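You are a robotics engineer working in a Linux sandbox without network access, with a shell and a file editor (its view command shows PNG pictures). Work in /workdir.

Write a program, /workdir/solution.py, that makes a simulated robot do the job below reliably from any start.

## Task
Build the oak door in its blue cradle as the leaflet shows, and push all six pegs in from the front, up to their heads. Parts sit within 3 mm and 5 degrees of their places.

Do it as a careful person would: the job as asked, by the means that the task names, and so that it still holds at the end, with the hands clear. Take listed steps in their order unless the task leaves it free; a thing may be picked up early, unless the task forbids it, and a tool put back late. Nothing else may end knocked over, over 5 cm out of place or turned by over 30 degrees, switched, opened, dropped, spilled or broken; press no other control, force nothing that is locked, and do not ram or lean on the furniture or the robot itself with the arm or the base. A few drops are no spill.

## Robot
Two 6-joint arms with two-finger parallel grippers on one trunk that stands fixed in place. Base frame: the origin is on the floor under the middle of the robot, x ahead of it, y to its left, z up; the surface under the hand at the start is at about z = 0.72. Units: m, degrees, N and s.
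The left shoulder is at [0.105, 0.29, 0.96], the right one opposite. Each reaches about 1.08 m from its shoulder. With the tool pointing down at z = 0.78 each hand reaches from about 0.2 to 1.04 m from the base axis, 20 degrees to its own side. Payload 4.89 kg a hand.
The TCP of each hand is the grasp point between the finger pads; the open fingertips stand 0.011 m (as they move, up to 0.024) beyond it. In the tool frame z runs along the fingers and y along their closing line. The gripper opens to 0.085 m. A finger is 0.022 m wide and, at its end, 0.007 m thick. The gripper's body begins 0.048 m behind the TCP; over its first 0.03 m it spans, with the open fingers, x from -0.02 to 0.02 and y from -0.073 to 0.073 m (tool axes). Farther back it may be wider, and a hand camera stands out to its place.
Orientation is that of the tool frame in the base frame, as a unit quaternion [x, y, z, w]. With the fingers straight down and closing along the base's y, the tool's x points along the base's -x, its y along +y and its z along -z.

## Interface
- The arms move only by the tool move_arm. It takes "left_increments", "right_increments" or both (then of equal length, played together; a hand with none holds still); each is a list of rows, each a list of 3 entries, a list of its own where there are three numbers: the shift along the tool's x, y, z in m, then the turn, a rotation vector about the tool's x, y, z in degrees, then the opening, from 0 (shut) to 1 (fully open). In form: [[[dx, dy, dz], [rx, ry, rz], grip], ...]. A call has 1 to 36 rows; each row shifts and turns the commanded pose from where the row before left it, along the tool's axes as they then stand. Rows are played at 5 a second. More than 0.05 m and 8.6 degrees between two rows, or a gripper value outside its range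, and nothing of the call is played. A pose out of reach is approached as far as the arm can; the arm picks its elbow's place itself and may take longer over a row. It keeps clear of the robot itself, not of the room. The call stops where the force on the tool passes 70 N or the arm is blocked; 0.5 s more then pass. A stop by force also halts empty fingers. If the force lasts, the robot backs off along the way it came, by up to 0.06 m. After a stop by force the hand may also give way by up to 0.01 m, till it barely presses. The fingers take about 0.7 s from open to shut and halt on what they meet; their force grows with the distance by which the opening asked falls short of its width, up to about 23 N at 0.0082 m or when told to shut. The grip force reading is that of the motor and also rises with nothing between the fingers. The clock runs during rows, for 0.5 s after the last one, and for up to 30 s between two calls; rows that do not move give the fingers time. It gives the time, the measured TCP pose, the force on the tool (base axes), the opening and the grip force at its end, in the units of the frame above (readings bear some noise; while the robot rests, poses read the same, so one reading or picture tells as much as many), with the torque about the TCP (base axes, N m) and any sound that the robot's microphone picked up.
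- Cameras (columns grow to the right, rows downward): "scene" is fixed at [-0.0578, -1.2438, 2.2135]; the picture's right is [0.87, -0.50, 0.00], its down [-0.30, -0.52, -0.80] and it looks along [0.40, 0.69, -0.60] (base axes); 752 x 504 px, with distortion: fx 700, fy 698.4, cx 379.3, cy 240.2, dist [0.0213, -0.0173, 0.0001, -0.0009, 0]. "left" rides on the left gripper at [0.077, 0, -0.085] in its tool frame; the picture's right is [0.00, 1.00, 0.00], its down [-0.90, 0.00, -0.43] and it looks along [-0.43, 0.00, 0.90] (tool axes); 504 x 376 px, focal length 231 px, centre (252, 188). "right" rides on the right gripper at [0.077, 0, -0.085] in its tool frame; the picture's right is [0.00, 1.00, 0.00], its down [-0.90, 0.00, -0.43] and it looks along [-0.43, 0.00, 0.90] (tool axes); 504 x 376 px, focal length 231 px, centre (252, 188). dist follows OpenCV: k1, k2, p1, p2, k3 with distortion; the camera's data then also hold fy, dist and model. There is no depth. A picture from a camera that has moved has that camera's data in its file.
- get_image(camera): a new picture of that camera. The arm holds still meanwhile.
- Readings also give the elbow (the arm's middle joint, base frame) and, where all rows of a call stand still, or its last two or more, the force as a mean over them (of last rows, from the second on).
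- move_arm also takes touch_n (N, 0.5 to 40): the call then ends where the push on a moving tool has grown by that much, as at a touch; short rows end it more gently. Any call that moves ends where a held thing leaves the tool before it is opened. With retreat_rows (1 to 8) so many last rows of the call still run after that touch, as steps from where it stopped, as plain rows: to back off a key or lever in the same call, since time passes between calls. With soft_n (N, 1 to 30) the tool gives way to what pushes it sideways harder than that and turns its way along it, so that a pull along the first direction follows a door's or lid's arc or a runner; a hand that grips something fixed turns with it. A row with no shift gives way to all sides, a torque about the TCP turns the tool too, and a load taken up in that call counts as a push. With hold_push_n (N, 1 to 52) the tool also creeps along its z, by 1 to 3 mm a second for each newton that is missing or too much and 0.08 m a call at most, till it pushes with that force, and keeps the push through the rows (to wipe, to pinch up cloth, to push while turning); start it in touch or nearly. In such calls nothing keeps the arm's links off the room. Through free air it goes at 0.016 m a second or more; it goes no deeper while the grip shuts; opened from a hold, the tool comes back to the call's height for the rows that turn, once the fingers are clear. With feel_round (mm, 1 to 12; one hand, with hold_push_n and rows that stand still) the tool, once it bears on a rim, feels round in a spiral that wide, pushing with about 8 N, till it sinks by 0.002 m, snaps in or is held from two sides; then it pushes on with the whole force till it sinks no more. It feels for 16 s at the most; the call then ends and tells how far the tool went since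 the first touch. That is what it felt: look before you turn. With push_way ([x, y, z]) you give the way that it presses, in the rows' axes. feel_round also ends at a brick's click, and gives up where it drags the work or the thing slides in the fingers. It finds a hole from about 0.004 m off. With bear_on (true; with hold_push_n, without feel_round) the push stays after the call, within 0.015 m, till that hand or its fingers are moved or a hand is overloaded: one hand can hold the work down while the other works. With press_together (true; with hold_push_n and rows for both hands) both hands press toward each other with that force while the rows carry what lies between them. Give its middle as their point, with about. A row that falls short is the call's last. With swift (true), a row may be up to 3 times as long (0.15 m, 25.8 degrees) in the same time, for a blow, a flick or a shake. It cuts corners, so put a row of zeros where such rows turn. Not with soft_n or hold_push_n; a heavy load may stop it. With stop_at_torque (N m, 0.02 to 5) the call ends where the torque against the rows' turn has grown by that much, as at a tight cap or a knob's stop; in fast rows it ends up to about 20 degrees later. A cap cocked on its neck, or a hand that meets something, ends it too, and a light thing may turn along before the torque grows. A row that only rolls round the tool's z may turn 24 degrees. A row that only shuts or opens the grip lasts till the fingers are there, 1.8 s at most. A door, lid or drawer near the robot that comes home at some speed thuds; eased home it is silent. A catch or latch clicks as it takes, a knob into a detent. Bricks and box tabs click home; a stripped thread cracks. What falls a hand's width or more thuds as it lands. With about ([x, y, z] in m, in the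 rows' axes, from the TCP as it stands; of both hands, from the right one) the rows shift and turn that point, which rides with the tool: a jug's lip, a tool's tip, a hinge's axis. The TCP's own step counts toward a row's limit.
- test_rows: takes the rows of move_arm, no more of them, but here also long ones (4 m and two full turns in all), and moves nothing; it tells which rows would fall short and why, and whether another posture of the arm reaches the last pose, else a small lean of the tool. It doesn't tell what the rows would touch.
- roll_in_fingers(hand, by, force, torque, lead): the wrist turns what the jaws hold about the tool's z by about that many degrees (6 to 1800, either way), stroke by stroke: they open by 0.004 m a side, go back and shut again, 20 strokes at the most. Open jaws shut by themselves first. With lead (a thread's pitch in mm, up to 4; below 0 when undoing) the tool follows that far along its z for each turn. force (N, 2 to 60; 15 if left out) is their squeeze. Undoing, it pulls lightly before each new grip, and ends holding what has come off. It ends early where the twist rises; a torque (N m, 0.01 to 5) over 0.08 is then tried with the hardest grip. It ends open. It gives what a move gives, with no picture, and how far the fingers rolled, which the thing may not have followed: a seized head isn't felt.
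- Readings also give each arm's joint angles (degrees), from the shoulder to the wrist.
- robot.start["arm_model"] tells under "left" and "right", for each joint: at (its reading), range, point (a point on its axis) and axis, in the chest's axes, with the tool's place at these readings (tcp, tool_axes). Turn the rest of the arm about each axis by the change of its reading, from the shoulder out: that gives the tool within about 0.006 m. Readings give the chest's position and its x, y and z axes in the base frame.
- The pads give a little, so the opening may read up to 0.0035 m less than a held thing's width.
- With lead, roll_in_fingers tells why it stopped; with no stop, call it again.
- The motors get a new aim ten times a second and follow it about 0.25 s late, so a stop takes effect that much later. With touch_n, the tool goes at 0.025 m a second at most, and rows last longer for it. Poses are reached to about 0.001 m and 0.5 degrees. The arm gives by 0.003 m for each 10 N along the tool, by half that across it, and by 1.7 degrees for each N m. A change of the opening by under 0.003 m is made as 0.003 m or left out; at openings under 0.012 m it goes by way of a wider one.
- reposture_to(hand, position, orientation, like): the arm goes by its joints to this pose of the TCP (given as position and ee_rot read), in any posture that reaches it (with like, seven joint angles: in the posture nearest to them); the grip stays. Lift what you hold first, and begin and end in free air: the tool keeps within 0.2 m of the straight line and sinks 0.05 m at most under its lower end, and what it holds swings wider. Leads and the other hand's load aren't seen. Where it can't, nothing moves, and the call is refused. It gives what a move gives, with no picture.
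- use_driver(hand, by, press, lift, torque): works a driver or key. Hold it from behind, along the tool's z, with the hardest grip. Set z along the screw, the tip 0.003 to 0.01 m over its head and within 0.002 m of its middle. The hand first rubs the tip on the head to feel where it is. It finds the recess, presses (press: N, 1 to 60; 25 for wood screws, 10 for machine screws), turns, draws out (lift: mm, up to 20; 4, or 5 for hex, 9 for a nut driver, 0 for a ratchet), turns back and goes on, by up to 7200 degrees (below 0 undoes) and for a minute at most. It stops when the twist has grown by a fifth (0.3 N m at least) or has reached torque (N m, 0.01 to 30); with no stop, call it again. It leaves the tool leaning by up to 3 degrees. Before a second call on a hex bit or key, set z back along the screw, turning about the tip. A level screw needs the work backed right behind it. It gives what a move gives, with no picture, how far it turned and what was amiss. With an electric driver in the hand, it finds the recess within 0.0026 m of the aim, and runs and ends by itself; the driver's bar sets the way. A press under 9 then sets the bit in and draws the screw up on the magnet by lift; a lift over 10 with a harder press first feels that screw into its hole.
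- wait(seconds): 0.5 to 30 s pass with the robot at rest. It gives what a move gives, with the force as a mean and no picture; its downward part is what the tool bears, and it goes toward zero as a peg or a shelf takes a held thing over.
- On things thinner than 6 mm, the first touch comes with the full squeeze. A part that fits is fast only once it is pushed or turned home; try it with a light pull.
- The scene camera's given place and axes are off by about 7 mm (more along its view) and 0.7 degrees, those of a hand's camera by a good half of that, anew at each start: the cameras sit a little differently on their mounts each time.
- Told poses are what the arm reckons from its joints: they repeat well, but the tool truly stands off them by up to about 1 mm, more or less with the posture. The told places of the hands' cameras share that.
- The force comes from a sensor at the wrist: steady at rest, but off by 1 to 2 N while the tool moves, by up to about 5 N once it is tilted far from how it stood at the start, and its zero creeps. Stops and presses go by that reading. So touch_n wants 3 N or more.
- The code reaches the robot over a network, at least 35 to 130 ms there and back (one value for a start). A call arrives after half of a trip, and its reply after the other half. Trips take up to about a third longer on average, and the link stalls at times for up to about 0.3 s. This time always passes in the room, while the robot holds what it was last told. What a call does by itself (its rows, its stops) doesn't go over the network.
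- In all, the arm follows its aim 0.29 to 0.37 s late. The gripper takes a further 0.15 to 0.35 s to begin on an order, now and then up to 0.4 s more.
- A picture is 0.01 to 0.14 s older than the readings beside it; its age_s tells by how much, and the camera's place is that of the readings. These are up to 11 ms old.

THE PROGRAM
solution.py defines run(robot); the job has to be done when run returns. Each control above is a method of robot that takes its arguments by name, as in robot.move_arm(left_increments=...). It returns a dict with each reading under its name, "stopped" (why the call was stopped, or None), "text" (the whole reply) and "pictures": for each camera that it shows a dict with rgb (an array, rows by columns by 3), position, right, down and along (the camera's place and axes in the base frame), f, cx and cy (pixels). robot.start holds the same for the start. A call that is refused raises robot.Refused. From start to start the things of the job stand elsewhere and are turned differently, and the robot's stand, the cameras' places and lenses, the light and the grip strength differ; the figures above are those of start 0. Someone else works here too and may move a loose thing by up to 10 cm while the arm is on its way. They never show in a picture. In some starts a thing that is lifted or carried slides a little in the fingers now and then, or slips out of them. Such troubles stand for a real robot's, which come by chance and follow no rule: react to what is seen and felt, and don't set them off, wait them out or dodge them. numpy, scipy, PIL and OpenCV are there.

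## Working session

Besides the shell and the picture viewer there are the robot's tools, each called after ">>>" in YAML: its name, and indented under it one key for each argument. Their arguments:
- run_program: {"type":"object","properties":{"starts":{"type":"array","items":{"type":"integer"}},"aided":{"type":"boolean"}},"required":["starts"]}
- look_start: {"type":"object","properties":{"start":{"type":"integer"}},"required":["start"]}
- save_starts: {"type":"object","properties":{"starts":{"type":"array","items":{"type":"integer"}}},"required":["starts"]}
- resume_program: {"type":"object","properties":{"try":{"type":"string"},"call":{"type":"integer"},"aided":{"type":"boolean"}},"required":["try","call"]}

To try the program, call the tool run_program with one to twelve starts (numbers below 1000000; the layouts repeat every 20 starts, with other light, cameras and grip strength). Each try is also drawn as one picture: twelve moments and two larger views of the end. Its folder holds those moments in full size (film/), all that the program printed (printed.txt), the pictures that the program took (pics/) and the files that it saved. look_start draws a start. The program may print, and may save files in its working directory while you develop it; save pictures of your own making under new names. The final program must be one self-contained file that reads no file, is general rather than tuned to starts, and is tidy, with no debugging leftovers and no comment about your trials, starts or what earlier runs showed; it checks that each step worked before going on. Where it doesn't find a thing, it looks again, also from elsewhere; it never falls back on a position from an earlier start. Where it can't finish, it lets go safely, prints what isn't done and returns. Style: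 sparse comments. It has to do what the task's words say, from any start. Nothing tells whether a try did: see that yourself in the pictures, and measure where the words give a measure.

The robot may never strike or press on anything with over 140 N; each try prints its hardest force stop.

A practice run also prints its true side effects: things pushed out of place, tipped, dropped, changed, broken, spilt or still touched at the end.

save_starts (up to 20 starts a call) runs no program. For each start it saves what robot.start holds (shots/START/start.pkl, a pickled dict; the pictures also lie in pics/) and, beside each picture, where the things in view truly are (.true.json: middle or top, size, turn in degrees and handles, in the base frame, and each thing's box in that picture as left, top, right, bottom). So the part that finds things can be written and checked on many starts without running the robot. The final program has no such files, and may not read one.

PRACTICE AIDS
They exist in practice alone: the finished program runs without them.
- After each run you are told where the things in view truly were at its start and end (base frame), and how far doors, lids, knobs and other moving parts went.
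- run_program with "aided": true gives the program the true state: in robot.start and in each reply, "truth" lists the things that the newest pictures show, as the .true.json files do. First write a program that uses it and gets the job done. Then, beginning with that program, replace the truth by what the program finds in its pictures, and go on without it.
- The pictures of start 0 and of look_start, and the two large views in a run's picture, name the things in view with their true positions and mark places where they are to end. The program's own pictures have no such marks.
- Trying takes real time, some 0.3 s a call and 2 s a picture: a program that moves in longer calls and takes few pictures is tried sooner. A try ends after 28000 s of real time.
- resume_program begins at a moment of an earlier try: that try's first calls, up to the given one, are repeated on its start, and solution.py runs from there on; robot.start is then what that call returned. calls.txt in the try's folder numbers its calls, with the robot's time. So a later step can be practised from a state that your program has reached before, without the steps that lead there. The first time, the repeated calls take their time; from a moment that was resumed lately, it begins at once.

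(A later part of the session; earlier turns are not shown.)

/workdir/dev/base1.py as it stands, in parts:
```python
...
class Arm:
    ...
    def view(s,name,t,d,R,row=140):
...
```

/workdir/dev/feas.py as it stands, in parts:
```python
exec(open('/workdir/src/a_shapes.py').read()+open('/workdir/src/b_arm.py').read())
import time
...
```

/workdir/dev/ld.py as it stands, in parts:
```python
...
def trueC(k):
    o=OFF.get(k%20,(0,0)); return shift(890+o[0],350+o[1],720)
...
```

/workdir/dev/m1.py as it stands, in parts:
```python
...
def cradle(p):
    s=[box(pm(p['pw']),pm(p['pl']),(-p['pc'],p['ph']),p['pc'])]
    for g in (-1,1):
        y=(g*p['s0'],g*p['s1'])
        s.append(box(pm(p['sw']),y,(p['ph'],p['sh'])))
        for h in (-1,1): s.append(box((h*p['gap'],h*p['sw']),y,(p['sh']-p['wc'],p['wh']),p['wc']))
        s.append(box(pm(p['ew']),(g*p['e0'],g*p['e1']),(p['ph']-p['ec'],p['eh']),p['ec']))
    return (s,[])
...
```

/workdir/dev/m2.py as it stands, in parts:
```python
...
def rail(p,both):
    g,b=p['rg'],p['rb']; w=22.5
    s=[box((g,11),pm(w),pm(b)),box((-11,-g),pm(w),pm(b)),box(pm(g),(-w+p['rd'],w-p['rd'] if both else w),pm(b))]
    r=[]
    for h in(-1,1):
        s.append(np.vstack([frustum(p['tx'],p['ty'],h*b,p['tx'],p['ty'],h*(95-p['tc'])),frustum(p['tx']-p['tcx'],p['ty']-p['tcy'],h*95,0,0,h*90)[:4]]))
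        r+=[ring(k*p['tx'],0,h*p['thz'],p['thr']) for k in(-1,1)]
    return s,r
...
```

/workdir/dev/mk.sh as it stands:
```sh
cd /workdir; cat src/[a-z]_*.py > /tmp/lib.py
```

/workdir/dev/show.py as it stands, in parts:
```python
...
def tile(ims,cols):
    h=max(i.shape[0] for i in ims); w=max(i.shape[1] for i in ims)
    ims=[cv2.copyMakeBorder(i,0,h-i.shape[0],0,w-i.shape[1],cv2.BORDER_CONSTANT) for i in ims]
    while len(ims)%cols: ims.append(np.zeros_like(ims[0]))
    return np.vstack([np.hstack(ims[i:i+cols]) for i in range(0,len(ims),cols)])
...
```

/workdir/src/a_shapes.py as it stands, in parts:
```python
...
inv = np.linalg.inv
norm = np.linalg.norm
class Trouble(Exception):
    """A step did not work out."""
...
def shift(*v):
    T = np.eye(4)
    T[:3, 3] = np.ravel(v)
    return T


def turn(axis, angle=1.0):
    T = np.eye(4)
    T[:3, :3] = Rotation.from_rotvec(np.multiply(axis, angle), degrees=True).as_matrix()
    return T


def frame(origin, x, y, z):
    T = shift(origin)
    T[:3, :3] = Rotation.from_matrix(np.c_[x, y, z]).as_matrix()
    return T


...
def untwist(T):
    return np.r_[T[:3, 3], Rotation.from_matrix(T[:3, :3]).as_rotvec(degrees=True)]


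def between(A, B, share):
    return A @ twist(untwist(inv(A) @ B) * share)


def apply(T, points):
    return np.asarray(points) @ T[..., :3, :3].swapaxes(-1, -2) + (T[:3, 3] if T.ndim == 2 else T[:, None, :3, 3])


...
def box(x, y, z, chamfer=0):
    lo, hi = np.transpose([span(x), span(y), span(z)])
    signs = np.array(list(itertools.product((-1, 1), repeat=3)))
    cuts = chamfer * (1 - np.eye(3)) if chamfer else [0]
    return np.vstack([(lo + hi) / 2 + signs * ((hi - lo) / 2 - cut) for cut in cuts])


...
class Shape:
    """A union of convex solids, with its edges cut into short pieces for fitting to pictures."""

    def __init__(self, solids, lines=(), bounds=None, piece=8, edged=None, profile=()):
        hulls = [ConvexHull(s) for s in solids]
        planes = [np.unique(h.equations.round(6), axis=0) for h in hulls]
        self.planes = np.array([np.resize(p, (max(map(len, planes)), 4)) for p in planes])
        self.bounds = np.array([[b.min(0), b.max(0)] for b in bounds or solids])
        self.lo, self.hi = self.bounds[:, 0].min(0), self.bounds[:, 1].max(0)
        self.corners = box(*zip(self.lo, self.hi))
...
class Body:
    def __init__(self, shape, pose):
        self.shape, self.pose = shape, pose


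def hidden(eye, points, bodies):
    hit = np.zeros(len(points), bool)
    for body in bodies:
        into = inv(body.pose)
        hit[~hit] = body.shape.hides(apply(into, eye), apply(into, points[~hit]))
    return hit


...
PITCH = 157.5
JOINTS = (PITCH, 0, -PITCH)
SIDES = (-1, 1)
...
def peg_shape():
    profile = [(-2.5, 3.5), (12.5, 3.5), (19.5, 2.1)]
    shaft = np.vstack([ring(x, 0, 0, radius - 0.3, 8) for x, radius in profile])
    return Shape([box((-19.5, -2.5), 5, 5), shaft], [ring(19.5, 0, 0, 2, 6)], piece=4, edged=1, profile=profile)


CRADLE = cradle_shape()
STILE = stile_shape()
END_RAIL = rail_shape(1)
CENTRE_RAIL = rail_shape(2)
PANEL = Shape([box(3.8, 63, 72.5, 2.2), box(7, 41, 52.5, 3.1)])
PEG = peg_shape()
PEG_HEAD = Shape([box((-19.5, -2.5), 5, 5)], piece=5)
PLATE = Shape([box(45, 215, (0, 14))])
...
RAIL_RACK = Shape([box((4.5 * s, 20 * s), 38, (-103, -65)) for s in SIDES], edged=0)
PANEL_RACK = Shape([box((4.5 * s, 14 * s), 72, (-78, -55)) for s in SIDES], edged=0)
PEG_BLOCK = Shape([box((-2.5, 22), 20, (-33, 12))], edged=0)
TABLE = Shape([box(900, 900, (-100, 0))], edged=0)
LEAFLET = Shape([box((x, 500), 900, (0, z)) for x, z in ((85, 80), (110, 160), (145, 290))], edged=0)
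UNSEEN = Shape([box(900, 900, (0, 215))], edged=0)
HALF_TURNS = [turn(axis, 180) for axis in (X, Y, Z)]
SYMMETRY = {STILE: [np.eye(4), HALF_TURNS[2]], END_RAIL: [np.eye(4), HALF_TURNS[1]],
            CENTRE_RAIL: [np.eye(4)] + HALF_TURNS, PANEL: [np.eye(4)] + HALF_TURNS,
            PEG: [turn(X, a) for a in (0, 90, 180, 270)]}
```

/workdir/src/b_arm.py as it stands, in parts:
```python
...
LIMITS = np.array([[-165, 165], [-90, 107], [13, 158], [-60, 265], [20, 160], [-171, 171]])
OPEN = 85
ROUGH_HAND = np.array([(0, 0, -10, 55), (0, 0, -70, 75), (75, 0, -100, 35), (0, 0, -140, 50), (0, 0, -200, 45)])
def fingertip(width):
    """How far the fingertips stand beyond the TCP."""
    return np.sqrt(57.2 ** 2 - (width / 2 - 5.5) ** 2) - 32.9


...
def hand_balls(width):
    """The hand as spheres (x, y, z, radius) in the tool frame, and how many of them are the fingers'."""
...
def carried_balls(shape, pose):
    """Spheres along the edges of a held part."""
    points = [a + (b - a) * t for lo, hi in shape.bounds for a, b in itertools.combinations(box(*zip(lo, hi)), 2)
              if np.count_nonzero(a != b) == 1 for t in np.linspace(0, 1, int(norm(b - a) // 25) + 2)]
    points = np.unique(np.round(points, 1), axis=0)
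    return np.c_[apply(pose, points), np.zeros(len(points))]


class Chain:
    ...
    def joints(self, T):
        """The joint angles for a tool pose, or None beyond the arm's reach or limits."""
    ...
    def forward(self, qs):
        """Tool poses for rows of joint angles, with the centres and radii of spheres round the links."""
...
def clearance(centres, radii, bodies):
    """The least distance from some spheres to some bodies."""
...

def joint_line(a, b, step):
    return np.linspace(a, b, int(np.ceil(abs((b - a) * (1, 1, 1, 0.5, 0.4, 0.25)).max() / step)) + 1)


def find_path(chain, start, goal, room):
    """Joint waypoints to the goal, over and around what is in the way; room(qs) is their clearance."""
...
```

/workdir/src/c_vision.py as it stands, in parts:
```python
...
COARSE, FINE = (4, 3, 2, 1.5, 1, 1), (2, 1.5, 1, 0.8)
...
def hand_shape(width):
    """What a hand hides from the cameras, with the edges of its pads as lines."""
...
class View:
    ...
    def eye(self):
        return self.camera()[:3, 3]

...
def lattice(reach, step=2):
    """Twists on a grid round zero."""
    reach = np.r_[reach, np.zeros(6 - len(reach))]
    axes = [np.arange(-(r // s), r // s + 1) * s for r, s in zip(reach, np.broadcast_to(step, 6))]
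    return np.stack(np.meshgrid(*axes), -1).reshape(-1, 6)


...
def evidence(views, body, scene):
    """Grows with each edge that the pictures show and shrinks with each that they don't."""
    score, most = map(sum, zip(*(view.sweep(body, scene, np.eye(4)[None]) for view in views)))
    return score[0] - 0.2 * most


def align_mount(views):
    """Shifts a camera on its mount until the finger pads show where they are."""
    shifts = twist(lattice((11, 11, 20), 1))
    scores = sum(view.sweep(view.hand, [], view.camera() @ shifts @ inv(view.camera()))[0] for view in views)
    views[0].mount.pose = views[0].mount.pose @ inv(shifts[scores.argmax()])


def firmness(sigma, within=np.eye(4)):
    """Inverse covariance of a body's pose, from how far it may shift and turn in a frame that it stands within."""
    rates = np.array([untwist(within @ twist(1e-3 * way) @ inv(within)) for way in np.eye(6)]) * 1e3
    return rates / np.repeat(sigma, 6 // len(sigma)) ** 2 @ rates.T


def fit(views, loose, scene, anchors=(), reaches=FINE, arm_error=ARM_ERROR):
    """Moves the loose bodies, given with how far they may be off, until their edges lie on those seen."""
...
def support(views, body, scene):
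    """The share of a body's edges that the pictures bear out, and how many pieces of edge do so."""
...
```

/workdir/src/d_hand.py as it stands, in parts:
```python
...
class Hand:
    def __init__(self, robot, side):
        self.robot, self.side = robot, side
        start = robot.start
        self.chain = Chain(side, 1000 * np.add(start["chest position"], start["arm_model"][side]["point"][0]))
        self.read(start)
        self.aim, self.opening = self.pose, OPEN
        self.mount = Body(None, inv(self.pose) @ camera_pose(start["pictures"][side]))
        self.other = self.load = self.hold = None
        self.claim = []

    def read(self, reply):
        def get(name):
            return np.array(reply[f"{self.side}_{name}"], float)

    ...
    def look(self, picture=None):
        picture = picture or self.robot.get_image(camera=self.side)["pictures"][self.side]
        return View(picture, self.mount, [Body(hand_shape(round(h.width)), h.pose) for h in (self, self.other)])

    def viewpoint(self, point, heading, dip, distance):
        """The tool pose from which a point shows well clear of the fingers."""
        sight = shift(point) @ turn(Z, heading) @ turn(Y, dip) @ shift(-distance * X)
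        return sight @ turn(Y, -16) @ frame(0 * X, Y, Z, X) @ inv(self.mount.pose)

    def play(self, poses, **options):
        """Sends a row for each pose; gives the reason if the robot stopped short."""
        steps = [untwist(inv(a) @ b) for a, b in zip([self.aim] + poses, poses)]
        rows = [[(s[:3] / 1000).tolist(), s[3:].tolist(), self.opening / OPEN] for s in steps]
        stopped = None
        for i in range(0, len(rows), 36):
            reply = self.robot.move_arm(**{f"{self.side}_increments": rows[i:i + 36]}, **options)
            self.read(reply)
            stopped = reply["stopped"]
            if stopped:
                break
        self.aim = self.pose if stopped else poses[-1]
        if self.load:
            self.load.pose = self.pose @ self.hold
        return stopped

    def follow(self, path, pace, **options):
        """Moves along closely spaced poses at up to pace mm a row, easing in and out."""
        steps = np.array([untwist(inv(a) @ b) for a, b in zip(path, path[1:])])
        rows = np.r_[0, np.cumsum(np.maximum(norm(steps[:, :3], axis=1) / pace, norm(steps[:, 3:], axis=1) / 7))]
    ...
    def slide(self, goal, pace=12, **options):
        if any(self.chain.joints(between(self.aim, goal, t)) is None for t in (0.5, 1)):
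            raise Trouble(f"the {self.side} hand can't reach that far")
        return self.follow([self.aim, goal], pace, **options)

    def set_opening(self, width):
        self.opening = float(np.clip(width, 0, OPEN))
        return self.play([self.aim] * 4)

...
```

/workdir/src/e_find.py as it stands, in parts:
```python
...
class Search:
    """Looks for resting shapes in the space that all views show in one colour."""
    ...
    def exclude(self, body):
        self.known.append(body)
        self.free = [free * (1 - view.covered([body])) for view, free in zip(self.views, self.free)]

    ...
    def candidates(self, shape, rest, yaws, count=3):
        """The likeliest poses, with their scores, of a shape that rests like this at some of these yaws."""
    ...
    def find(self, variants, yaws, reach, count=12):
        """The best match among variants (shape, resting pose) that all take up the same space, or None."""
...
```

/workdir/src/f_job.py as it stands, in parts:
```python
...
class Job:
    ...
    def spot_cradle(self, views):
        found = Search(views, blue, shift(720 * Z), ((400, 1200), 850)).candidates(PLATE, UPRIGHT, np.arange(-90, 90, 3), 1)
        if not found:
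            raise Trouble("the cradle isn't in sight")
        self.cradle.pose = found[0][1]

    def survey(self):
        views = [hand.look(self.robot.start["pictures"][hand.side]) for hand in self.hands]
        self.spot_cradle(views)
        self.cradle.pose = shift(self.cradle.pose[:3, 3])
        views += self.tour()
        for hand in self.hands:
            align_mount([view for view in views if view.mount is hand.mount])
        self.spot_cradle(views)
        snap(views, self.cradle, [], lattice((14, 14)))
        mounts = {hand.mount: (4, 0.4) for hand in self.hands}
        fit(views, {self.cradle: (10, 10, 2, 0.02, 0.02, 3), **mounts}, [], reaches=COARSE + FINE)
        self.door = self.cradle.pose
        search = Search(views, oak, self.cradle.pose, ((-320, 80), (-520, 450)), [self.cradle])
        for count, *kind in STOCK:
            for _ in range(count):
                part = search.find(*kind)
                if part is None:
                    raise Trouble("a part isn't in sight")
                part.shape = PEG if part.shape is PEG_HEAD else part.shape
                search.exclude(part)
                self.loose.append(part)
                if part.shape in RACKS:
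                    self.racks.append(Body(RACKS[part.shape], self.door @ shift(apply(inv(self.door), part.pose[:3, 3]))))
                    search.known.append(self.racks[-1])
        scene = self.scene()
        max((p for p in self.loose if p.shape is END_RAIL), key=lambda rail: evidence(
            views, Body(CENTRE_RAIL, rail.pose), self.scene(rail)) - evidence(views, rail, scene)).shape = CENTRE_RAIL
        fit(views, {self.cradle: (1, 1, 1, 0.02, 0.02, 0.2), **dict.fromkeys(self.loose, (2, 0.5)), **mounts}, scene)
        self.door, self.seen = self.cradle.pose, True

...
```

View /workdir/v/a.png

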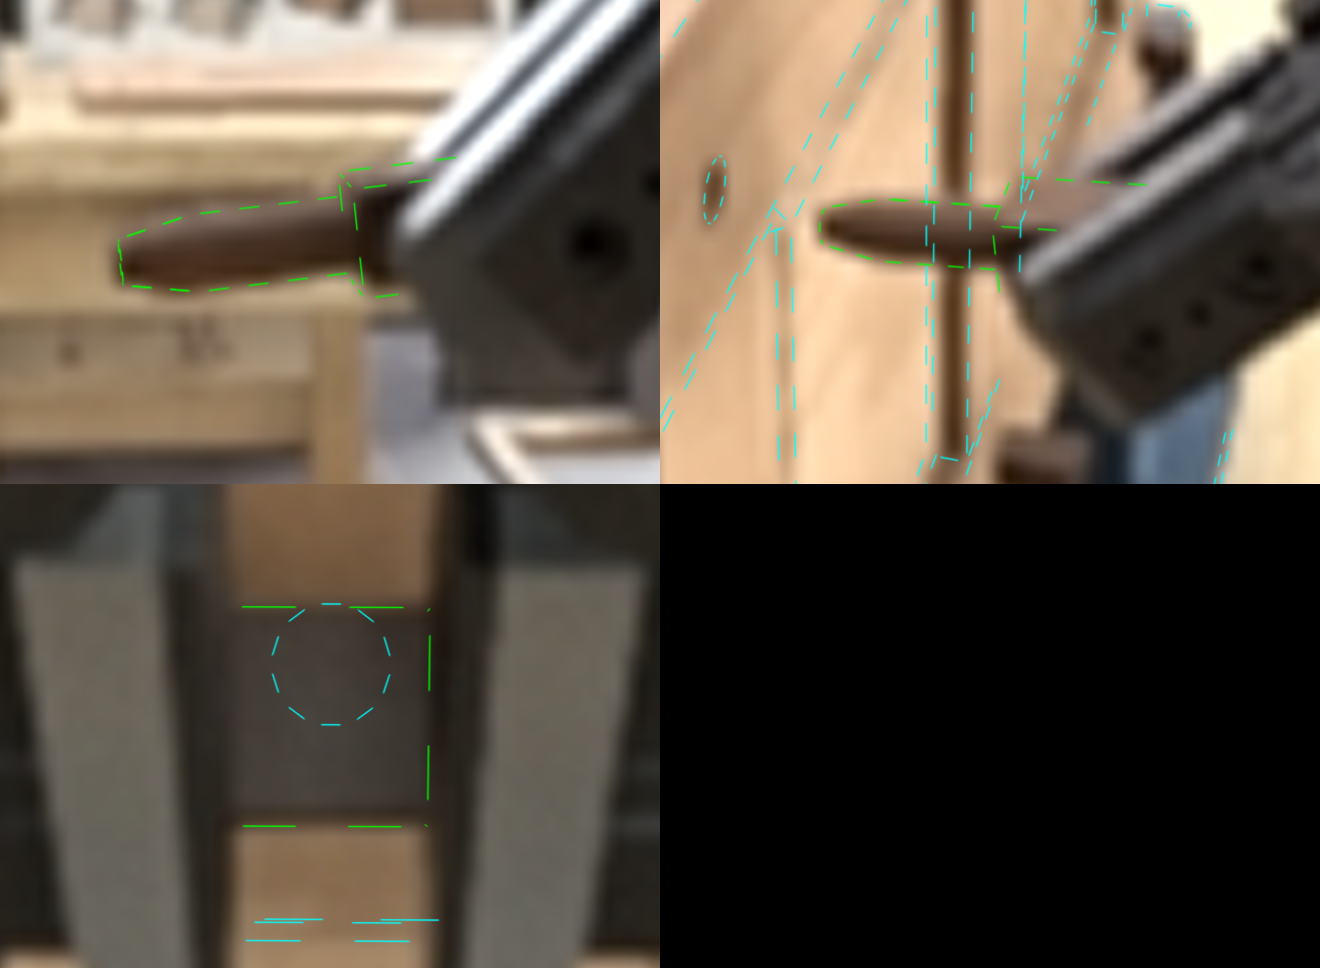

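```bash
cd /workdir && python3 - <<'E'
def sub(path,a,b,n=1):
    s=open(path).read(); assert s.count(a)>=1,(path,a); open(path,'w').write(s.replace(a,b) if n==0 else s.replace(a,b,n))
sub('src/a_shapes.py','[(-2.5, 3.5), (12.5, 3.5), (19.5, 2.1)]','[(-2.5, 3.6), (12.5, 3.6), (19.5, 2.1)]')
sub('src/a_shapes.py','''    def __init__(self, shape, pose):
        self.shape, self.pose = shape, pose
''','''    def __init__(self, shape, pose):
        self.shape, self.pose = shape, pose

    def corners(self):
        return apply(self.pose, self.shape.corners)
''')
sub('src/b_arm.py','''def joint_line(''','''def gap(some, others):
    """The least distance between two sets of spheres."""
    (centres, radii), (other_centres, other_radii) = some, others
    outside = np.maximum(other_centres.min(0) - centres, centres - other_centres.max(0)).max(1)
    near = outside < 100 + radii
    return (cdist(centres[near], other_centres) - other_radii - radii[near, None]).min(initial=60)


def joint_line(''')
D='src/d_hand.py'
sub(D,'''        if self.load:
            self.load.pose = self.pose @ self.hold
        return stopped
''','''        if self.load:
            self.load.pose = self.pose @ self.hold
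            if self.width < 4 or "left the tool" in (stopped or ""):
                self.load = None
                raise Trouble("the part slipped out of the fingers")
        return stopped
''')
s=open(D).read(); i=s.index('    def set_opening')
s=s[:i]+'''    def settle(self, goal, back):
        """Comes to a pose with its load, backing off to try again where the joints stick; gives the aim's bias."""
        bias = np.eye(4)
        for tries_left in (2, 1, 0):
            if self.slide(bias @ goal, 3, touch_n=6):
                return None
            error = apply(goal @ self.hold, self.load.shape.corners) - self.load.corners()
            if not tries_left or norm(np.cross(error, back), axis=1).max() < norm(back) * self.load.shape.play:
                return bias
            bias = between(bias @ goal, goal @ inv(self.pose) @ bias @ goal, 0.8) @ inv(goal)
            self.slide(shift(back) @ bias @ goal, 4)

    def set_opening(self, width):
        self.opening = float(np.clip(width, 0, OPEN))
        return self.play([self.aim] * 4)

    def spheres(self, qs, width=None, load=None):
        balls = hand_balls(round(width or max(self.width, self.opening)))[0]
        return self.chain.balls(qs, balls if load is None else np.r_[balls, load])

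    def room(self, qs, bodies, load=None):
        """The clearance of the arm, its hand and its load from these bodies and from the other arm."""
        own, other = self.spheres(qs, load=load), self.other
        rooms = [clearance(*own, bodies), gap(own, other.spheres([other.angles])) - 10]
        return min(rooms + [gap(own, other.chain.balls([q], ROUGH_HAND)) - 15 for q in other.claim])

    def route(self, goal, bodies):
        q = self.chain.joints(goal)
        load = carried_balls(self.load.shape, self.hold) if self.load else None
        bodies = [b for b in bodies if b is not self.load]

        def room(qs):
            over_table = self.chain.forward(qs)[0][:, 0, 3].min() - self.brink if self.load else np.inf
            return min(self.room(qs, bodies, load), over_table)

        return None if q is None else find_path(self.chain, self.angles, q, room)

    def travel(self, goal, bodies):
        route = self.route(goal, bodies)
        if route is None:
            raise Trouble(f"the {self.side} hand has no free way")
        for a, b in zip(route, route[1:]):
            path = [self.aim] + list(self.chain.forward(joint_line(a, b, 1.5)[1:])[0])
            stopped = self.follow(path, 25 if self.load else 40) if len(path) > 1 else None
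            if stopped:
                raise Trouble(f"the {self.side} hand was stopped: {stopped}")
'''
s=s.replace('        self.claim = []\n','        self.claim, self.brink = [], 0\n').replace('norm(back) * self.load.shape.play','norm(back) * tolerance').replace('def settle(self, goal, back):','def settle(self, goal, back, tolerance):')
open(D,'w').write(s)
E
cat > src/f_steps.py <<'E'


# ---------------------------------------------------------------- grips and steps

Grip = namedtuple("Grip", "cost hold width")
Plan = namedtuple("Plan", "cost hand hold width")
STANDOFF = 45
UPRIGHT = np.eye(4)
MARGIN = {STILE: 9, END_RAIL: 8, CENTRE_RAIL: 8, PANEL: 7, PEG: 6}


def grip(cost, axis, point, approach, flip, width, depth):
    """Fingers that close along the axis and reach past the point by depth; hold is the part in the tool frame."""
    tcp = point - approach * (fingertip(width) - depth)
    return Grip(cost, inv(frame(tcp, np.cross(axis * flip, approach), axis * flip, approach)), width)


def from_above(axis, lean):
    return apply(turn(axis, lean), -Z)


def grips_through(cost, height, width, depth):
    return [grip(cost + abs(lean) / 20, X, height * Z, from_above(X, lean), flip, width, depth)
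            for lean in (0, -12, 12, -24, 24, -35, 35, -45, 45) for flip in SIDES]


def peg_grip(cost, lean, corner, side):
    """One corner of the pads, the leading (-1) or the trailing (1), lies at a point of the head."""
    hold = grip(cost, Y, corner, from_above(Y, lean), 1, 10, 0).hold
    return Grip(cost, shift(11 * side * X) @ hold, 10)


def grips_round(axis, width, points, depth=3):
    across = np.roll(axis, 1)
    return [grip(norm(point) / 60, axis, np.array(point), apply(turn(axis, angle), across), flip, width, depth)
            for point in points for angle in range(0, 360, 15) for flip in SIDES]


def roomy(shape, grips):
    """The grips that keep the palm and knuckles off the part."""
    def room(option):
        balls, fingers = hand_balls(round(option.width))
        return clearance(balls[fingers:, :3], balls[fingers:, 3], [Body(shape, option.hold)])

    return [option for option in grips if room(option) > 3]


RAIL_GRIPS = grips_through(3, 48, 22, 14) + [
    grip(abs(lean + 30) / 20 + (flip < 0) + (height > 50) / 2, Y, height * Z, from_above(Y, lean), flip, 45, 14)
    for lean in range(-60, 31, 10) for flip in SIDES for height in (46, 54)]
PEG_GRIPS = [peg_grip(abs(lean + 42) / 10, lean, -4.5 * X, -1) for lean in (-30, -36, -42, -48, -55, -62)]
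PEG_GRIPS += [peg_grip(9, lean, -14 * X - 3.6 * Z, 1) for lean in (-30, -40, -50)]

# Grips with which a part goes to its seat, for a part that faces as the door does.
GRIPS = {shape: roomy(shape, grips) for shape, grips in (
    (STILE, grips_through(0, 7, 22, 14)), (END_RAIL, RAIL_GRIPS), (CENTRE_RAIL, RAIL_GRIPS), (PEG, PEG_GRIPS),
    (PANEL, grips_through(0, 28, 14, 11) + grips_through(0.3, 40, 14, 11) + grips_through(1.5, 63, 7.6, 8)))}


@lru_cache(None)
def any_grips(shape):
    """Grips that only have to lift a part, however it lies."""
    if shape is STILE:
        points = [y * Y for y in (0, -25, 25, -45, 45)]
        return roomy(shape, grips_round(X, 22, points) + grips_round(Z, 45, points))
    if shape is PANEL:
        points = [(0, 0, z) for z in (-30, 30)] + [(0, y, z) for y in (-22, 22) for z in (-30, 0, 30)]
        return roomy(shape, grips_round(X, 14, points, 6))
    if shape is PEG:
        return grips_round(Y, 10, [-11 * X], 2) + grips_round(Z, 10, [-11 * X], 2)
    points = [z * Z for z in (0, -25, 25, -45, 45)]
    return roomy(shape, grips_round(X, 22, points) + grips_round(Y, 45, points))


class Step:
    """The way runs from where the part is lined up by eye to just before it meets its hosts."""

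    def __init__(self, name, shape, place, way, hosts=(), facing=UPRIGHT, give=2):
        self.name, self.shape, self.way, self.hosts, self.facing, self.give = name, shape, way, hosts, facing, give
        self.pose, self.out = shift(place) @ facing, way[-1] / norm(way[-1])


def leaflet_steps():
    lower = Step("lower stile", STILE, 72.5 * Z, [60 * Z, 41 * Z])
    rails = [Step(f"{name} rail", shape, y * Y + 160 * Z, [53 * Z, 35 * Z], [lower], facing)
             for name, shape, y, facing in zip(("left", "centre", "right"), (END_RAIL, CENTRE_RAIL, END_RAIL), JOINTS,
                                               (UPRIGHT, UPRIGHT, HALF_TURNS[2]))]
    panels = [Step(f"{name} panel", PANEL, y * Y + 159.5 * Z, [147 * Z - 32 * X, 145 * Z - 14 * X, 144 * Z], hosts)
              for name, y, hosts in (("left", PITCH / 2, rails[:2]), ("right", -PITCH / 2, rails[1:]))]
    upper = Step("upper stile", STILE, 247.5 * Z, [55 * Z, 35 * Z], rails, HALF_TURNS[1])
    pegs = [Step(f"{row} {name} peg", PEG, y * Y + z * Z - 8.5 * X, [-38 * X, -26 * X], [host], give=give)
            for row, z, host, give in (("lower", 78, lower, 4), ("upper", 242, upper, 18))
            for name, y in zip(("left", "centre", "right"), JOINTS)]
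    return [lower, rails[0], rails[2], rails[1], *panels, upper, *pegs]


STEPS = leaflet_steps()

# Kinds of part as they are laid out: count, variants (shape, resting pose), yaws, search reach.
STOCK = [
    (2, [(STILE, shift(22.5 * Z) @ HALF_TURNS[1]), (STILE, shift(22.5 * Z))], np.arange(-90, 90, 2), 8),
    (3, [(END_RAIL, shift(103 * Z)), (END_RAIL, shift(103 * Z) @ HALF_TURNS[2])], [0], 20),
    (6, [(PEG_HEAD, shift(33 * Z) @ turn(Y, -4))], [0], 8),
    (2, [(PANEL, shift(78.5 * Z))], [0], 24)]
RACKS = {END_RAIL: RAIL_RACK, CENTRE_RAIL: RAIL_RACK, PANEL: PANEL_RACK, PEG: PEG_BLOCK}

# Each hand's views of the table: the point looked at, heading, dip and distance.
SIGHTS = [[((-70, 230, 60), -75, 45, 380), ((-90, 130, 40), -35, 55, 400),
           ((-80, 0, 30), 0, 68, 390), ((-70, -60, 30), 30, 52, 420)],
          [((-70, -300, 50), 75, 45, 380), ((-90, -200, 30), 40, 55, 400),
           ((-90, -280, 30), 0, 60, 360), ((-70, -90, 30), 5, 52, 430)]]
NUDGES = sorted(itertools.product((0, -12, 12, -24, 24, -40, 40), (0, -8, 8, -16, 18), (0, 40, 90, 150, 210)),
                key=lambda n: abs(n[0]) / 14 + abs(n[1]) / 8 + n[2] / 60)
E
rm src/f_job.py
cat > src/g_bench.py <<'E'


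# ---------------------------------------------------------------- knowing where things are

class Bench:
    """The two hands and what they have seen of the table."""

    def __init__(self, robot):
        self.robot = robot
        self.hands = left, right = Hand(robot, "left"), Hand(robot, "right")
        left.other, right.other = right, left
        self.cradle = Body(CRADLE, shift(800, 0, 720))
        self.loose, self.racks, self.placed = [], [], {}
        self.seen = False

    def scene(self, *without):
        return [b for b in [self.cradle] + self.loose + self.racks + list(self.placed.values()) if b not in without]

    def obstacles(self, *without):
        shapes = [TABLE, LEAFLET] + [UNSEEN] * (not self.seen)
        return self.scene(*without) + [Body(shape, self.cradle.pose) for shape in shapes]

    def along(self, offset):
        return shift(self.cradle.pose[:3, :3] @ offset)

    def goal(self, step):
        """Where a step's part belongs, given where its hosts were last seen."""
        offsets = []
        for host in step.hosts:
            nearest = apply(inv(host.pose), step.pose[:3, 3] + step.way[-1]).clip(host.shape.lo, host.shape.hi)
            offsets.append(apply(self.placed[host].pose, nearest) - apply(self.cradle.pose @ host.pose, nearest))
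        return shift(np.mean(offsets or [0 * X], 0)) @ self.cradle.pose @ step.pose

    def park(self, hand):
        goal = shift(hand.chain.base + (340, -60 * hand.chain.mirror[1], 150)) @ HALF_TURNS[1]
        if norm(untwist(inv(goal) @ hand.pose)) > 5:
            hand.travel(goal, self.obstacles())

    def glance(self, hand, point, heading, dip, distance, through=()):
        """A view of a point past some bodies from about this direction, or None where the hand can't get to any."""
        obstacles = self.obstacles()
        for more in NUDGES:
            goal = hand.viewpoint(point, *np.add((heading, dip, distance), more))
            q = hand.chain.joints(goal)
            if q is None or hidden((goal @ hand.mount.pose)[:3, 3], point[None], through)[0]:
                continue
            if hand.room([q], obstacles) > 16 and hand.route(goal, obstacles):
                hand.travel(goal, obstacles)
                return hand.look()
        return None

    def tour(self):
        views = []
        for hand, sights in zip(self.hands, SIGHTS):
            self.park(hand.other)
            views += [self.glance(hand, apply(self.cradle.pose, point), *way) for point, *way in sights]
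        return [view for view in views if view]

    def spot_cradle(self, views):
        search = Search(views, blue, shift(720 * Z), ((400, 1200), 850))
        found = search.candidates(PLATE, UPRIGHT, np.arange(-90, 90, 3), 1)
        if not found:
            raise Trouble("the cradle isn't in sight")
        self.cradle.pose = found[0][1]

    def survey(self):
        views = [hand.look(self.robot.start["pictures"][hand.side]) for hand in self.hands]
        self.spot_cradle(views)
        self.cradle.pose = shift(self.cradle.pose[:3, 3])
        views += self.tour()
        for hand in self.hands:
            align_mount([view for view in views if view.mount is hand.mount])
        self.spot_cradle(views)
        snap(views, self.cradle, [], lattice((14, 14)))
        mounts = {hand.mount: (4, 0.4) for hand in self.hands}
        fit(views, {self.cradle: (10, 10, 2, 0.02, 0.02, 3), **mounts}, [], reaches=COARSE + FINE)
        search = Search(views, oak, self.cradle.pose, ((-320, 80), (-520, 450)), [self.cradle])
        for count, *kind in STOCK:
            for _ in range(count):
                part = search.find(*kind)
                if part is None:
                    raise Trouble("a part isn't in sight")
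                part.shape = PEG if part.shape is PEG_HEAD else part.shape
                search.exclude(part)
                self.loose.append(part)
                if part.shape in RACKS:
                    self.racks.append(Body(RACKS[part.shape], shift((part.pose - self.cradle.pose)[:3, 3]) @ self.cradle.pose))
                    search.known.append(self.racks[-1])
        scene = self.scene()
        max((p for p in self.loose if p.shape is END_RAIL), key=lambda rail: evidence(
            views, Body(CENTRE_RAIL, rail.pose), self.scene(rail)) - evidence(views, rail, scene)).shape = CENTRE_RAIL
        for part in self.loose[:2]:
            snap(views, part, scene, lattice((0, 40), 1), part.pose)
        fit(views, {self.cradle: (1, 1, 1, 0.02, 0.02, 0.2), **dict.fromkeys(self.loose, (2, 0.5)), **mounts}, scene)
        self.seen = True
        for hand in self.hands:
            hand.brink = apply(self.cradle.pose, -250 * X)[0]

    def measure(self, views, part, sigma):
        """Fits a part and the door so far to some views."""
        door = {}
        for step, other in self.placed.items():
            if other is not part and other.shape is not PEG:
                other.pose, door[other] = self.cradle.pose @ step.pose, (0.6, 0.8, 0.4, 0.1, 0.4, 0.1)
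        fit(views, {part: sigma, **door}, self.scene(), [self.cradle], COARSE[1:])
        return support(views, part, self.scene())[0]

    def take_stock(self):
        self.seen = False
        self.lost_views = self.tour()
        raise SystemError("take_stock")
E
cat > src/h_job.py <<'E'


# ---------------------------------------------------------------- the job

class Job(Bench):
    def way_out(self, part):
        """The offsets by which a part comes free of what holds it."""
        for step in STEPS:
            off = apply(inv(self.cradle.pose), part.pose[:3, 3]) - step.pose[:3, 3]
            if step.shape is part.shape and norm(np.cross(off, step.out)) < 6 and -4 < off @ step.out < norm(step.way[-1]):
                return [offset - step.out * (off @ step.out) for offset in step.way[::-1]]
        racked = any(norm((rack.pose - part.pose)[:3, 3]) < 6 for rack in self.racks)
        return [-38 * X if racked and part.shape is PEG else 48 * Z]

    def effort(self, hand, poses, width, part):
        """How awkward some tool poses are for a hand that is open round a part; infinite where it can't take them."""
        qs = [hand.chain.joints(T) for T in poses]
        if any(q is None for q in qs):
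            return np.inf
        room = clearance(*hand.spheres(qs, width + 2 * MARGIN[part.shape]), self.obstacles(part))
        slack = np.minimum(qs - LIMITS[:, 0], LIMITS[:, 1] - qs).min(0)
        return max(0, 10 - room) / 4 + np.clip(25 - slack, 0, None).sum() / 8 if room > 0.5 else np.inf

    def pick_effort(self, hand, part, hold, width):
        pose = part.pose @ inv(hold)
        if pose[2, 2] > 0.05:
            return np.inf
        poses = [pose, pose @ shift(-STANDOFF * Z)] + [self.along(offset) @ pose for offset in self.way_out(part)]
        return self.effort(hand, poses, width, part)

    def seat(self, step, hold):
        """The tool's pose with the part home, or with the fingers at the door where they cover a peg's shaft."""
        proud = 0
        if step.shape is PEG:
            proud = max(0, apply(inv(hold), box(11, 0, fingertip(10)))[:, 0].max() + 4)
        return self.along(proud * step.out) @ self.goal(step) @ inv(hold) if proud < 13 else None

    def seat_effort(self, hand, part, step, hold, width):
        seat = self.seat(step, hold)
        if seat is None or seat[2, 2] > 0.05:
            return np.inf
        way = [self.along(offset) @ self.goal(step) @ inv(hold) for offset in step.way]
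        return self.effort(hand, [seat, seat @ shift(-STANDOFF * Z)] + way, width, part)

    def seatings(self, hand, part, step):
        """The grips with which a hand can bring a part to its seat, easiest first."""
        plans = []
        for option in GRIPS[part.shape]:
            hold = option.hold @ step.facing
            cost = option.cost + self.seat_effort(hand, part, step, hold, option.width)
            plans += [Plan(cost, hand, hold @ same, option.width) for same in SYMMETRY[part.shape]]
        return ranked(plans)

    def passings(self, part, takers):
        """The grips from which the other hand can take a part over with one of these plans."""
        return [Plan(option.cost, takers[0].hand.other, option.hold, option.width) for option in any_grips(part.shape)]

    def fetch(self, step):
        """Picks up a part for a step, if possible with a grip that takes it to its seat."""
        parts = sorted((p for p in self.loose if p.shape is step.shape), key=lambda p: p.pose[0, 3] - p.pose[1, 3] / 9)
        parts.sort(key=lambda p: norm((p.pose - self.goal(step))[:3, 3]) > 30)
        finals = {part: [self.seatings(hand, part, step) for hand in self.hands] for part in parts[:1]}[parts[0]]
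        for part in parts:
            plans = ranked(plan._replace(cost=plan.cost + self.pick_effort(plan.hand, part, plan.hold, plan.width))
                           for plan in sum(finals, []))
            if plans:
                return self.pick(part, plans[0])
        for part in parts:
            plans = ranked(Plan(option.cost + self.pick_effort(hand, part, option.hold, option.width), hand, *option[1:])
                           for hand in self.hands for option in any_grips(part.shape))
            for plan in plans[:60]:
                if self.meeting(part, plan, finals[plan.hand is self.hands[0]]):
                    return self.pick(part, plan)
            if plans:
                return self.pick(part, plans[0])
        raise Trouble(f"no hand can take a part for the {step.name}")

    def pick(self, part, plan):
        hand, giver = plan.hand, plan.hand.other if plan.hand.other.load else None
        if not giver:
            self.park(hand.other)
        hand.opening = plan.width + 2 * MARGIN[part.shape]
        hand.travel(part.pose @ inv(plan.hold) @ shift(-STANDOFF * Z), self.obstacles())
        before, scene, views = part.pose, self.scene(), [hand.look()]
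        if giver:
            views.append(giver.look())
            self.find_in_fingers(giver, views)
        elif part.shape is STILE:
            hand.claim = [hand.chain.joints(part.pose @ inv(plan.hold))]
            views += filter(None, [self.glance(hand.other, part.pose[:3, 3], 0, 38, 330)])
            hand.claim = []
            snap(views, part, scene, lattice((0, 110), 1), part.pose, 0.01)
        snap(views, part, scene, lattice((6, 6), 1), reluctance=0.05)
        fit(views, {part: (1.5, 0.5)}, scene, reaches=COARSE[1:], arm_error=(0.2, 0.04))
        if support(views, part, scene)[0] < 0.27 or abs(part.corners() - apply(before, part.shape.corners)).max() > 12:
            raise Trouble("the part isn't where it was")
        grasp = part.pose @ inv(plan.hold)
        hand.slide(grasp @ shift(-0.8 * STANDOFF * Z), 6, touch_n=8)
        if hand.slide(grasp, 5, touch_n=8):
            raise Trouble("the fingers met something")
        hand.set_opening(0)
        if not -7.5 < hand.width - plan.width < 2 or hand.width < 6:
            raise Trouble("the fingers didn't close on the part")
        hand.load, hand.hold = part, inv(hand.pose) @ part.pose
        if giver:
            self.release(giver)
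            self.park(giver)
            return
        if part.shape is STILE:
            self.park(hand.other)
        start = hand.aim
        for offset in self.way_out(part):
            if hand.slide(self.along(offset) @ start, 6):
                raise Trouble("the part didn't come free")

    def meeting(self, part, giving, takings):
        """A plan for the taker and a pose of the part at which one hand can pass it to the other, or None."""
        giver, margin = giving.hand, 2 * MARGIN[part.shape]
        table = apply(inv(self.cradle.pose), 700 * X)
        middle = apply(self.cradle.pose, (-170, np.clip(table[1], -330, 200), 0))

        def spheres(plan, backs):
            balls = hand_balls(round(plan.width + margin))[0]
            return np.vstack([apply(inv(plan.hold), balls[:, :3] - back * Z) for back in backs]), np.tile(balls[:, 3], len(backs))

        for taking in [t for t in takings if gap(spheres(giving, (0, 20, 45)), spheres(t, (0, 20, 45))) > 12][:6]:
            options = []
            for height, attitude in itertools.product((200, 300), ATTITUDES):
                pose = shift(middle + height * Z) @ attitude
                tools = [[pose @ inv(p.hold) @ shift(-back * Z) for back in (0, STANDOFF)] for p in (giving, taking)]
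                if tools[0][0][2, 2] > 0.1 or tools[1][0][2, 2] > 0.1:
                    continue
                qs = [[p.hand.chain.joints(T) for T in poses] for p, poses in zip((giving, taking), tools)]
                if all(q is not None for q in qs[0] + qs[1]):
                    slack = np.minimum(qs - LIMITS[:, 0], LIMITS[:, 1] - qs).min()
                    options.append((min(slack, 35) - height / 20, pose, qs))
            for _, pose, qs in sorted(options, key=lambda option: -option[0])[:30]:
                arms = [p.hand.spheres(q, p.width + margin) for p, q in zip((giving, taking), qs)]
                links = [p.hand.chain.balls(q, ROUGH_HAND[3:]) for p, q in zip((giving, taking), qs)]
                carried = carried_balls(part.shape, pose)
                rooms = [clearance(*s, self.obstacles(part)) for s in arms + [(carried[:, :3], carried[:, 3])]]
                if min(rooms + [gap(arms[0], links[1]), gap(arms[1], links[0])]) > 30:
                    return taking, pose
        return None

    def hand_over(self, giver, step):
        part, taker = giver.load, giver.other
        giving = Plan(0, giver, giver.hold, giver.width)
        found = self.meeting(part, giving, self.seatings(taker, part, step))
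        if not found:
            finals = self.seatings(giver, part, step)
            options = ranked(Plan(option.cost, taker, *option[1:]) for option in any_grips(part.shape))
            found = next(filter(None, (self.meeting(part, giving, [option]) for option in options
                                       if self.meeting(part, option, finals))), None)
        if not found:
            raise Trouble("the hands can't pass the part")
        taking, pose = found
        self.park(taker)
        giver.travel(pose @ inv(giver.hold), self.obstacles())
        self.pick(part, taking)

    def find_in_fingers(self, hand, views):
        """Searches the ways in which a part can slide between the pads; gives how firmly its pose is then known."""
        part, pads = hand.load, hand.pose @ shift((fingertip(hand.width) - 8) * Z)
        size = norm(part.shape.hi)
        reach, turning, step = (5, 25, 1) if part.shape is PEG else (20, 12, 2)
        slides = lattice((reach, 0, reach / 2 + 2, 0, turning), (step, 1, step, 1, np.degrees(step / size), 1))
        snap(views, part, self.scene(), slides, pads, 0.06)
        return firmness((2, 0.8, 2, 0.6, np.degrees(2.5 / size), 0.6), inv(pads) @ part.pose)

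    def witness(self, hand, step, point):
        """This hand's view and the other hand's, which looks along the closing line."""
        sideways = abs(hand.pose[:3, 1] @ self.cradle.pose[:3, 1]) > 0.7
        way = (70 * hand.chain.mirror[1], 25, 150 if step.shape is PEG else 220) if sideways else (0, 20, 260)
        seat = self.seat(step, hand.hold)
        hand.claim = [q for q in map(hand.chain.joints, (seat, seat @ shift(-STANDOFF * Z))) if q is not None]
        blocking = self.scene(hand.load) + [Body(hand_shape(round(hand.width)), hand.pose)]
        other = self.glance(hand.other, point, *way, blocking)
        hand.claim = []
        return [hand.look()] + [other] * bool(other)

    def place(self, hand, step):
        """Lines the held part up by eye and pushes it home; after a miss it backs off and looks again."""
        part = hand.load
        hand.travel(self.along(step.way[0]) @ self.goal(step) @ inv(hand.hold), self.obstacles())
        lead = -step.out * (abs(step.out) @ part.shape.hi - 3)
        for offset in AIMS:
            for _ in range(3):
                before = part.corners()
                views = self.witness(hand, step, (self.along(lead) @ part.pose)[:3, 3])
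                if self.measure(views, part, self.find_in_fingers(hand, views)) < 0.2:
                    raise Trouble("the part doesn't show in the fingers")
                hand.hold = inv(hand.pose) @ part.pose
                moved = abs(part.corners() - before).max()
                if self.seat_effort(hand, part, step, hand.hold, hand.width) == np.inf:
                    return
                if moved < 5:
                    break
                hand.slide(self.along(step.way[0]) @ self.goal(step) @ inv(hand.hold), 5, touch_n=6)
            aside = np.array([Y, np.cross(step.out, Y)]).T @ offset
            if self.insert(hand, step, self.along(aside)):
                self.release(hand)
                return self.check(step, part)
            for point in step.way[::-1]:
                hand.slide(self.along(point) @ self.goal(step) @ inv(hand.hold), 5)
        raise Trouble(f"the {step.name} doesn't go in")

    def insert(self, hand, step, aside):
        home = aside @ self.goal(step) @ inv(hand.hold)
        for point in step.way[:-1]:
            if hand.slide(self.along(point) @ home, 4, touch_n=6):
                return False
        bias = hand.settle(self.along(step.way[-1]) @ home, self.along(8 * step.out)[:3, 3], 0.6 if step.shape is PEG else 1.2)
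        if bias is None:
            return False
        seat = aside @ self.seat(step, hand.hold)
        for force in (6, 12):
            hand.slide(self.along(-step.give * step.out) @ bias @ seat, 2.5, touch_n=force)
            short = self.along(step.out)[:3, 3] @ (hand.pose - seat)[:3, 3]
            if short < 1 and step.shape is not PEG:
                break
        if short < -2:
            hand.slide(self.along(-short * step.out) @ hand.pose, 2)
        return short < (0 if step.give > 10 else 3.5)

    def release(self, hand):
        opening = hand.width + 2 * MARGIN[hand.load.shape]
        hand.load = None
        hand.set_opening(opening)
        hand.slide(hand.aim @ shift(-STANDOFF * Z), 10)

    def check(self, step, part):
        views = [hand.look() for hand in self.hands]
        part.pose = self.goal(step)
        snap(views, part, self.scene(), np.outer(range(-1, 16), np.r_[step.out, 0, 0, 0]), self.cradle.pose, 0.02)
        seen = self.measure(views, part, (1.5, 1))
        if seen < 0.25:
            raise Trouble(f"the {step.name} doesn't show in its place")
        off = (part.corners() - apply(self.goal(step), part.shape.corners)) @ self.cradle.pose[:3, :3]
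        if (off @ step.out).max() < 2 and abs(off).max() < 4:
            self.loose.remove(part)
            self.placed[step] = part

    def advance(self, step):
        """Does the next thing that a step needs."""
        hand = next((hand for hand in self.hands if hand.load), None)
        if hand is None:
            return self.fetch(step)
        part = hand.load
        effort, same = min(((self.seat_effort(hand, part, step, hand.hold @ same, hand.width), same)
                            for same in SYMMETRY[part.shape]), key=lambda option: option[0])
        if effort == np.inf:
            return self.hand_over(hand, step)
        hand.hold, part.pose = hand.hold @ same, part.pose @ same
        self.place(hand, step)


def ranked(plans):
    return sorted((plan for plan in plans if plan.cost < np.inf), key=lambda plan: plan.cost)


ATTITUDES = [turn(Z, yaw) @ turn(Y, pitch) @ turn(X, roll)
             for yaw in range(0, 360, 30) for pitch in range(-90, 91, 30) for roll in range(0, 360, 30)]
AIMS = [(0, 0), (0, 0), (1.3, 0), (-1.3, 0), (0, 1.3), (0, -1.3)]


def run(robot):
    job = Job(robot)
    job.survey()
    for step in STEPS:
        for _ in range(8):
            if step not in job.placed:
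                try:
                    job.advance(step)
                except Trouble:
                    job.take_stock()
    for hand in job.hands:
        job.park(hand)
E
sh dev/mk.sh
cat > dev/t7.py <<'E'
exec(open('/workdir/dev/ld.py').read())
class R: pass
def world(k):
    robot=R(); robot.start=pickle.load(open(f'/workdir/shots/{k}/start.pkl','rb'))
    job=Job(robot); C=job.cradle.pose=trueC(k); job.seen=True
    for t in json.load(open(f'/workdir/shots/{k}/pics/000_left.true.json'))['things']:
        if 'stile' in t['name']: job.loose.append(Body(STILE,shift(np.array(t['centre'])*1000+.5*Z)@turn(Z,t['yaw']+90)@turn(Y,t['tilt'])))
    for sh,p in [(END_RAIL,(-180,290,103)),(END_RAIL,(-80,290,103)),(CENTRE_RAIL,(20,290,103)),(PANEL,(-50,-320,78.5)),(PANEL,(30,-320,78.5))]+[(PEG,(-149.3,-425+38*i,33)) for i in range(6)]:
        job.loose.append(Body(sh,C@shift(p)@turn(Y,-4*(sh is PEG)))); job.racks.append(Body(RACKS[sh],C@shift(p)))
    for h in job.hands: h.brink=C[0,3]-250
    return job
OUT=[]
def play(self,poses,**o):
    self.aim=self.pose=poses[-1]; q=self.chain.joints(self.pose); self.angles=self.angles if q is None else q
    if self.opening>0: self.width=self.opening
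    else: self.width=self.want
    if self.load: self.load.pose=self.pose@self.hold
    if o.get('touch_n') and self.load and self.sj.step_out is not None: pass
Hand.play=play; Hand.look=lambda self,*a: 'view'
snap=lambda *a,**k:1; fit=lambda *a,**k:None; support=lambda *a:(1,1)
Job.measure=lambda *a:1; Job.find_in_fingers=lambda *a:None
_pick=Job.pick
def pick(self,part,plan):
    plan.hand.want=plan.width; plan.hand.sj=self; self.step_out=None; OUT.append('%s%s%.1f'%('>'*bool(plan.hand.other.load),plan.hand.side[0],plan.cost)); return _pick(self,part,plan)
Job.pick=pick
def insert(self,hand,step,aside): hand.play([self.seat(step,hand.hold)]); return True
Job.insert=insert
_w=Job.witness
def witness(self,hand,step,point):
    v=_w(self,hand,step,point); e=(hand.other.pose@hand.other.mount.pose)[:3,3]-point
    OUT.append('(%.0f %.0f %.0f)'%(np.degrees(np.arctan2(-e[1],-e[0])),np.degrees(np.arcsin(e[2]/norm(e))),norm(e)) if len(v)>1 else '(NONE)'); return v
Job.witness=witness
if __name__=='__main__':
  for k in map(int,sys.argv[1:]):
    job=world(k); t=time.time(); OUT.clear()
    for h in job.hands: job.park(h)
    for step in STEPS:
        OUT.append('|')
        try:
            for _ in range(5):
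                if step not in job.placed: job.advance(step)
        except Trouble as e: OUT.append(step.name+' !! '+str(e)); break
    print(k,' '.join(OUT),round(time.time()-t,1),flush=True)
E
export OMP_NUM_THREADS=1 OPENBLAS_NUM_THREADS=1; (timeout 500 python3 dev/t7.py 0 1 2 3 > /tmp/o1 2>&1 &  timeout 500 python3 dev/t7.py 4 5 6 13 > /tmp/o2 2>&1; wait); cat /tmp/o1 /tmp/o2
```

```text
0 | l0.0 (12 12 260) | l0.0 (70 25 370) | l2.2 (70 25 260) | l0.0 (58 25 310) | l2.1 (40 20 300) | l6.6 (12 20 260) | l1.1 (24 20 300) | l3.3 (58 25 300) | l3.3 (58 25 300) | l3.3 (70 25 300) | l3.3 (70 25 360) | l3.3 (70 25 300) | l3.3 (70 25 300) 21.5
1 | l0.0 (-0 12 260) | l0.0 (70 25 310) | l2.7 (70 25 260) | l0.0 (58 25 310) | l4.0 (-0 20 260) | r4.4 (0 20 260) | l1.0 (-0 20 300) | l3.3 (70 25 300) | l3.3 (70 25 300) | l3.3 (70 25 300) | l3.3 (70 25 300) | l3.3 upper centre peg !! the left hand has no free way 19.4
2 | l0.0 (-0 12 260) | l0.0 (70 25 310) | l2.4 (70 25 260) | l0.0 (58 25 310) | l0.0 (24 20 260) | l2.5 (12 20 260) | l0.0 (24 20 300) | l3.3 (58 25 300) | l3.3 (58 25 300) | r3.3 (-70 25 300) | l3.3 (70 25 300) | l3.3 (70 25 300) | r3.3 (-24 20 260) 22.1
3 | l0.0 (-0 12 260) | l0.0 (70 25 310) | l3.6 (70 25 260) | l0.0 (58 25 310) | l3.5 (24 20 260) | r0.6 >l4.3 (12 20 260) | l1.8 (12 20 260) | l3.3 (70 25 300) | l3.3 (70 25 300) | r3.3 (-70 25 300) | l3.3 (70 25 300) | l3.3 (70 25 300) | l3.3 (70 25 300) 22.1
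4 | r0.3 (0 12 260) | l0.0 (70 25 310) | r6.3 (-24 20 260) | l1.5 (70 25 310) | r6.3 (0 20 260) | r3.0 (-12 20 260) | r2.1 (-12 20 260) | r3.3 (-70 25 300) | r3.3 (-70 25 300) | r3.3 (-70 25 300) | r3.3 (-24 20 260) | r3.3 (-70 25 300) | r3.3 (-70 25 300) 24.7
5 | l0.0 (12 12 260) | l0.0 (70 25 310) | l1.1 (70 25 260) | l0.0 (58 25 310) | l0.0 (40 20 260) | l0.0 (24 20 260) | l0.0 (24 12 260) | l3.8 (58 25 300) | l3.3 (58 25 300) | r3.3 (-70 25 300) | l3.3 (70 25 300) | l3.3 (70 25 300) | r3.3 (-24 20 260) 26.4
6 | l1.2 (-0 12 260) | l0.0 (70 25 310) | l3.3 (70 25 260) | l0.0 (58 25 310) | l1.2 (24 20 260) | l6.2 (-0 20 260) | l0.0 (12 20 300) | l3.3 (58 25 300) | r3.3 (-70 25 300) | l3.3 (70 25 300) | l3.3 (70 25 300) | r3.3 (-24 20 260) | l3.3 (70 25 300) 21.2
13 | l2.1 (12 20 260) | l0.0 (70 25 310) | l4.3 (70 25 260) | l0.0 (58 25 310) | l6.7 (12 20 260) | r0.5 >l6.8 (-0 20 260) | l2.1 (12 20 260) | l3.3 (70 25 300) | r3.3 (-70 25 300) | l3.3 (70 25 300) | l3.3 (70 25 300) | l3.3 (70 25 300) | l3.3 (24 20 260) 20.2
```

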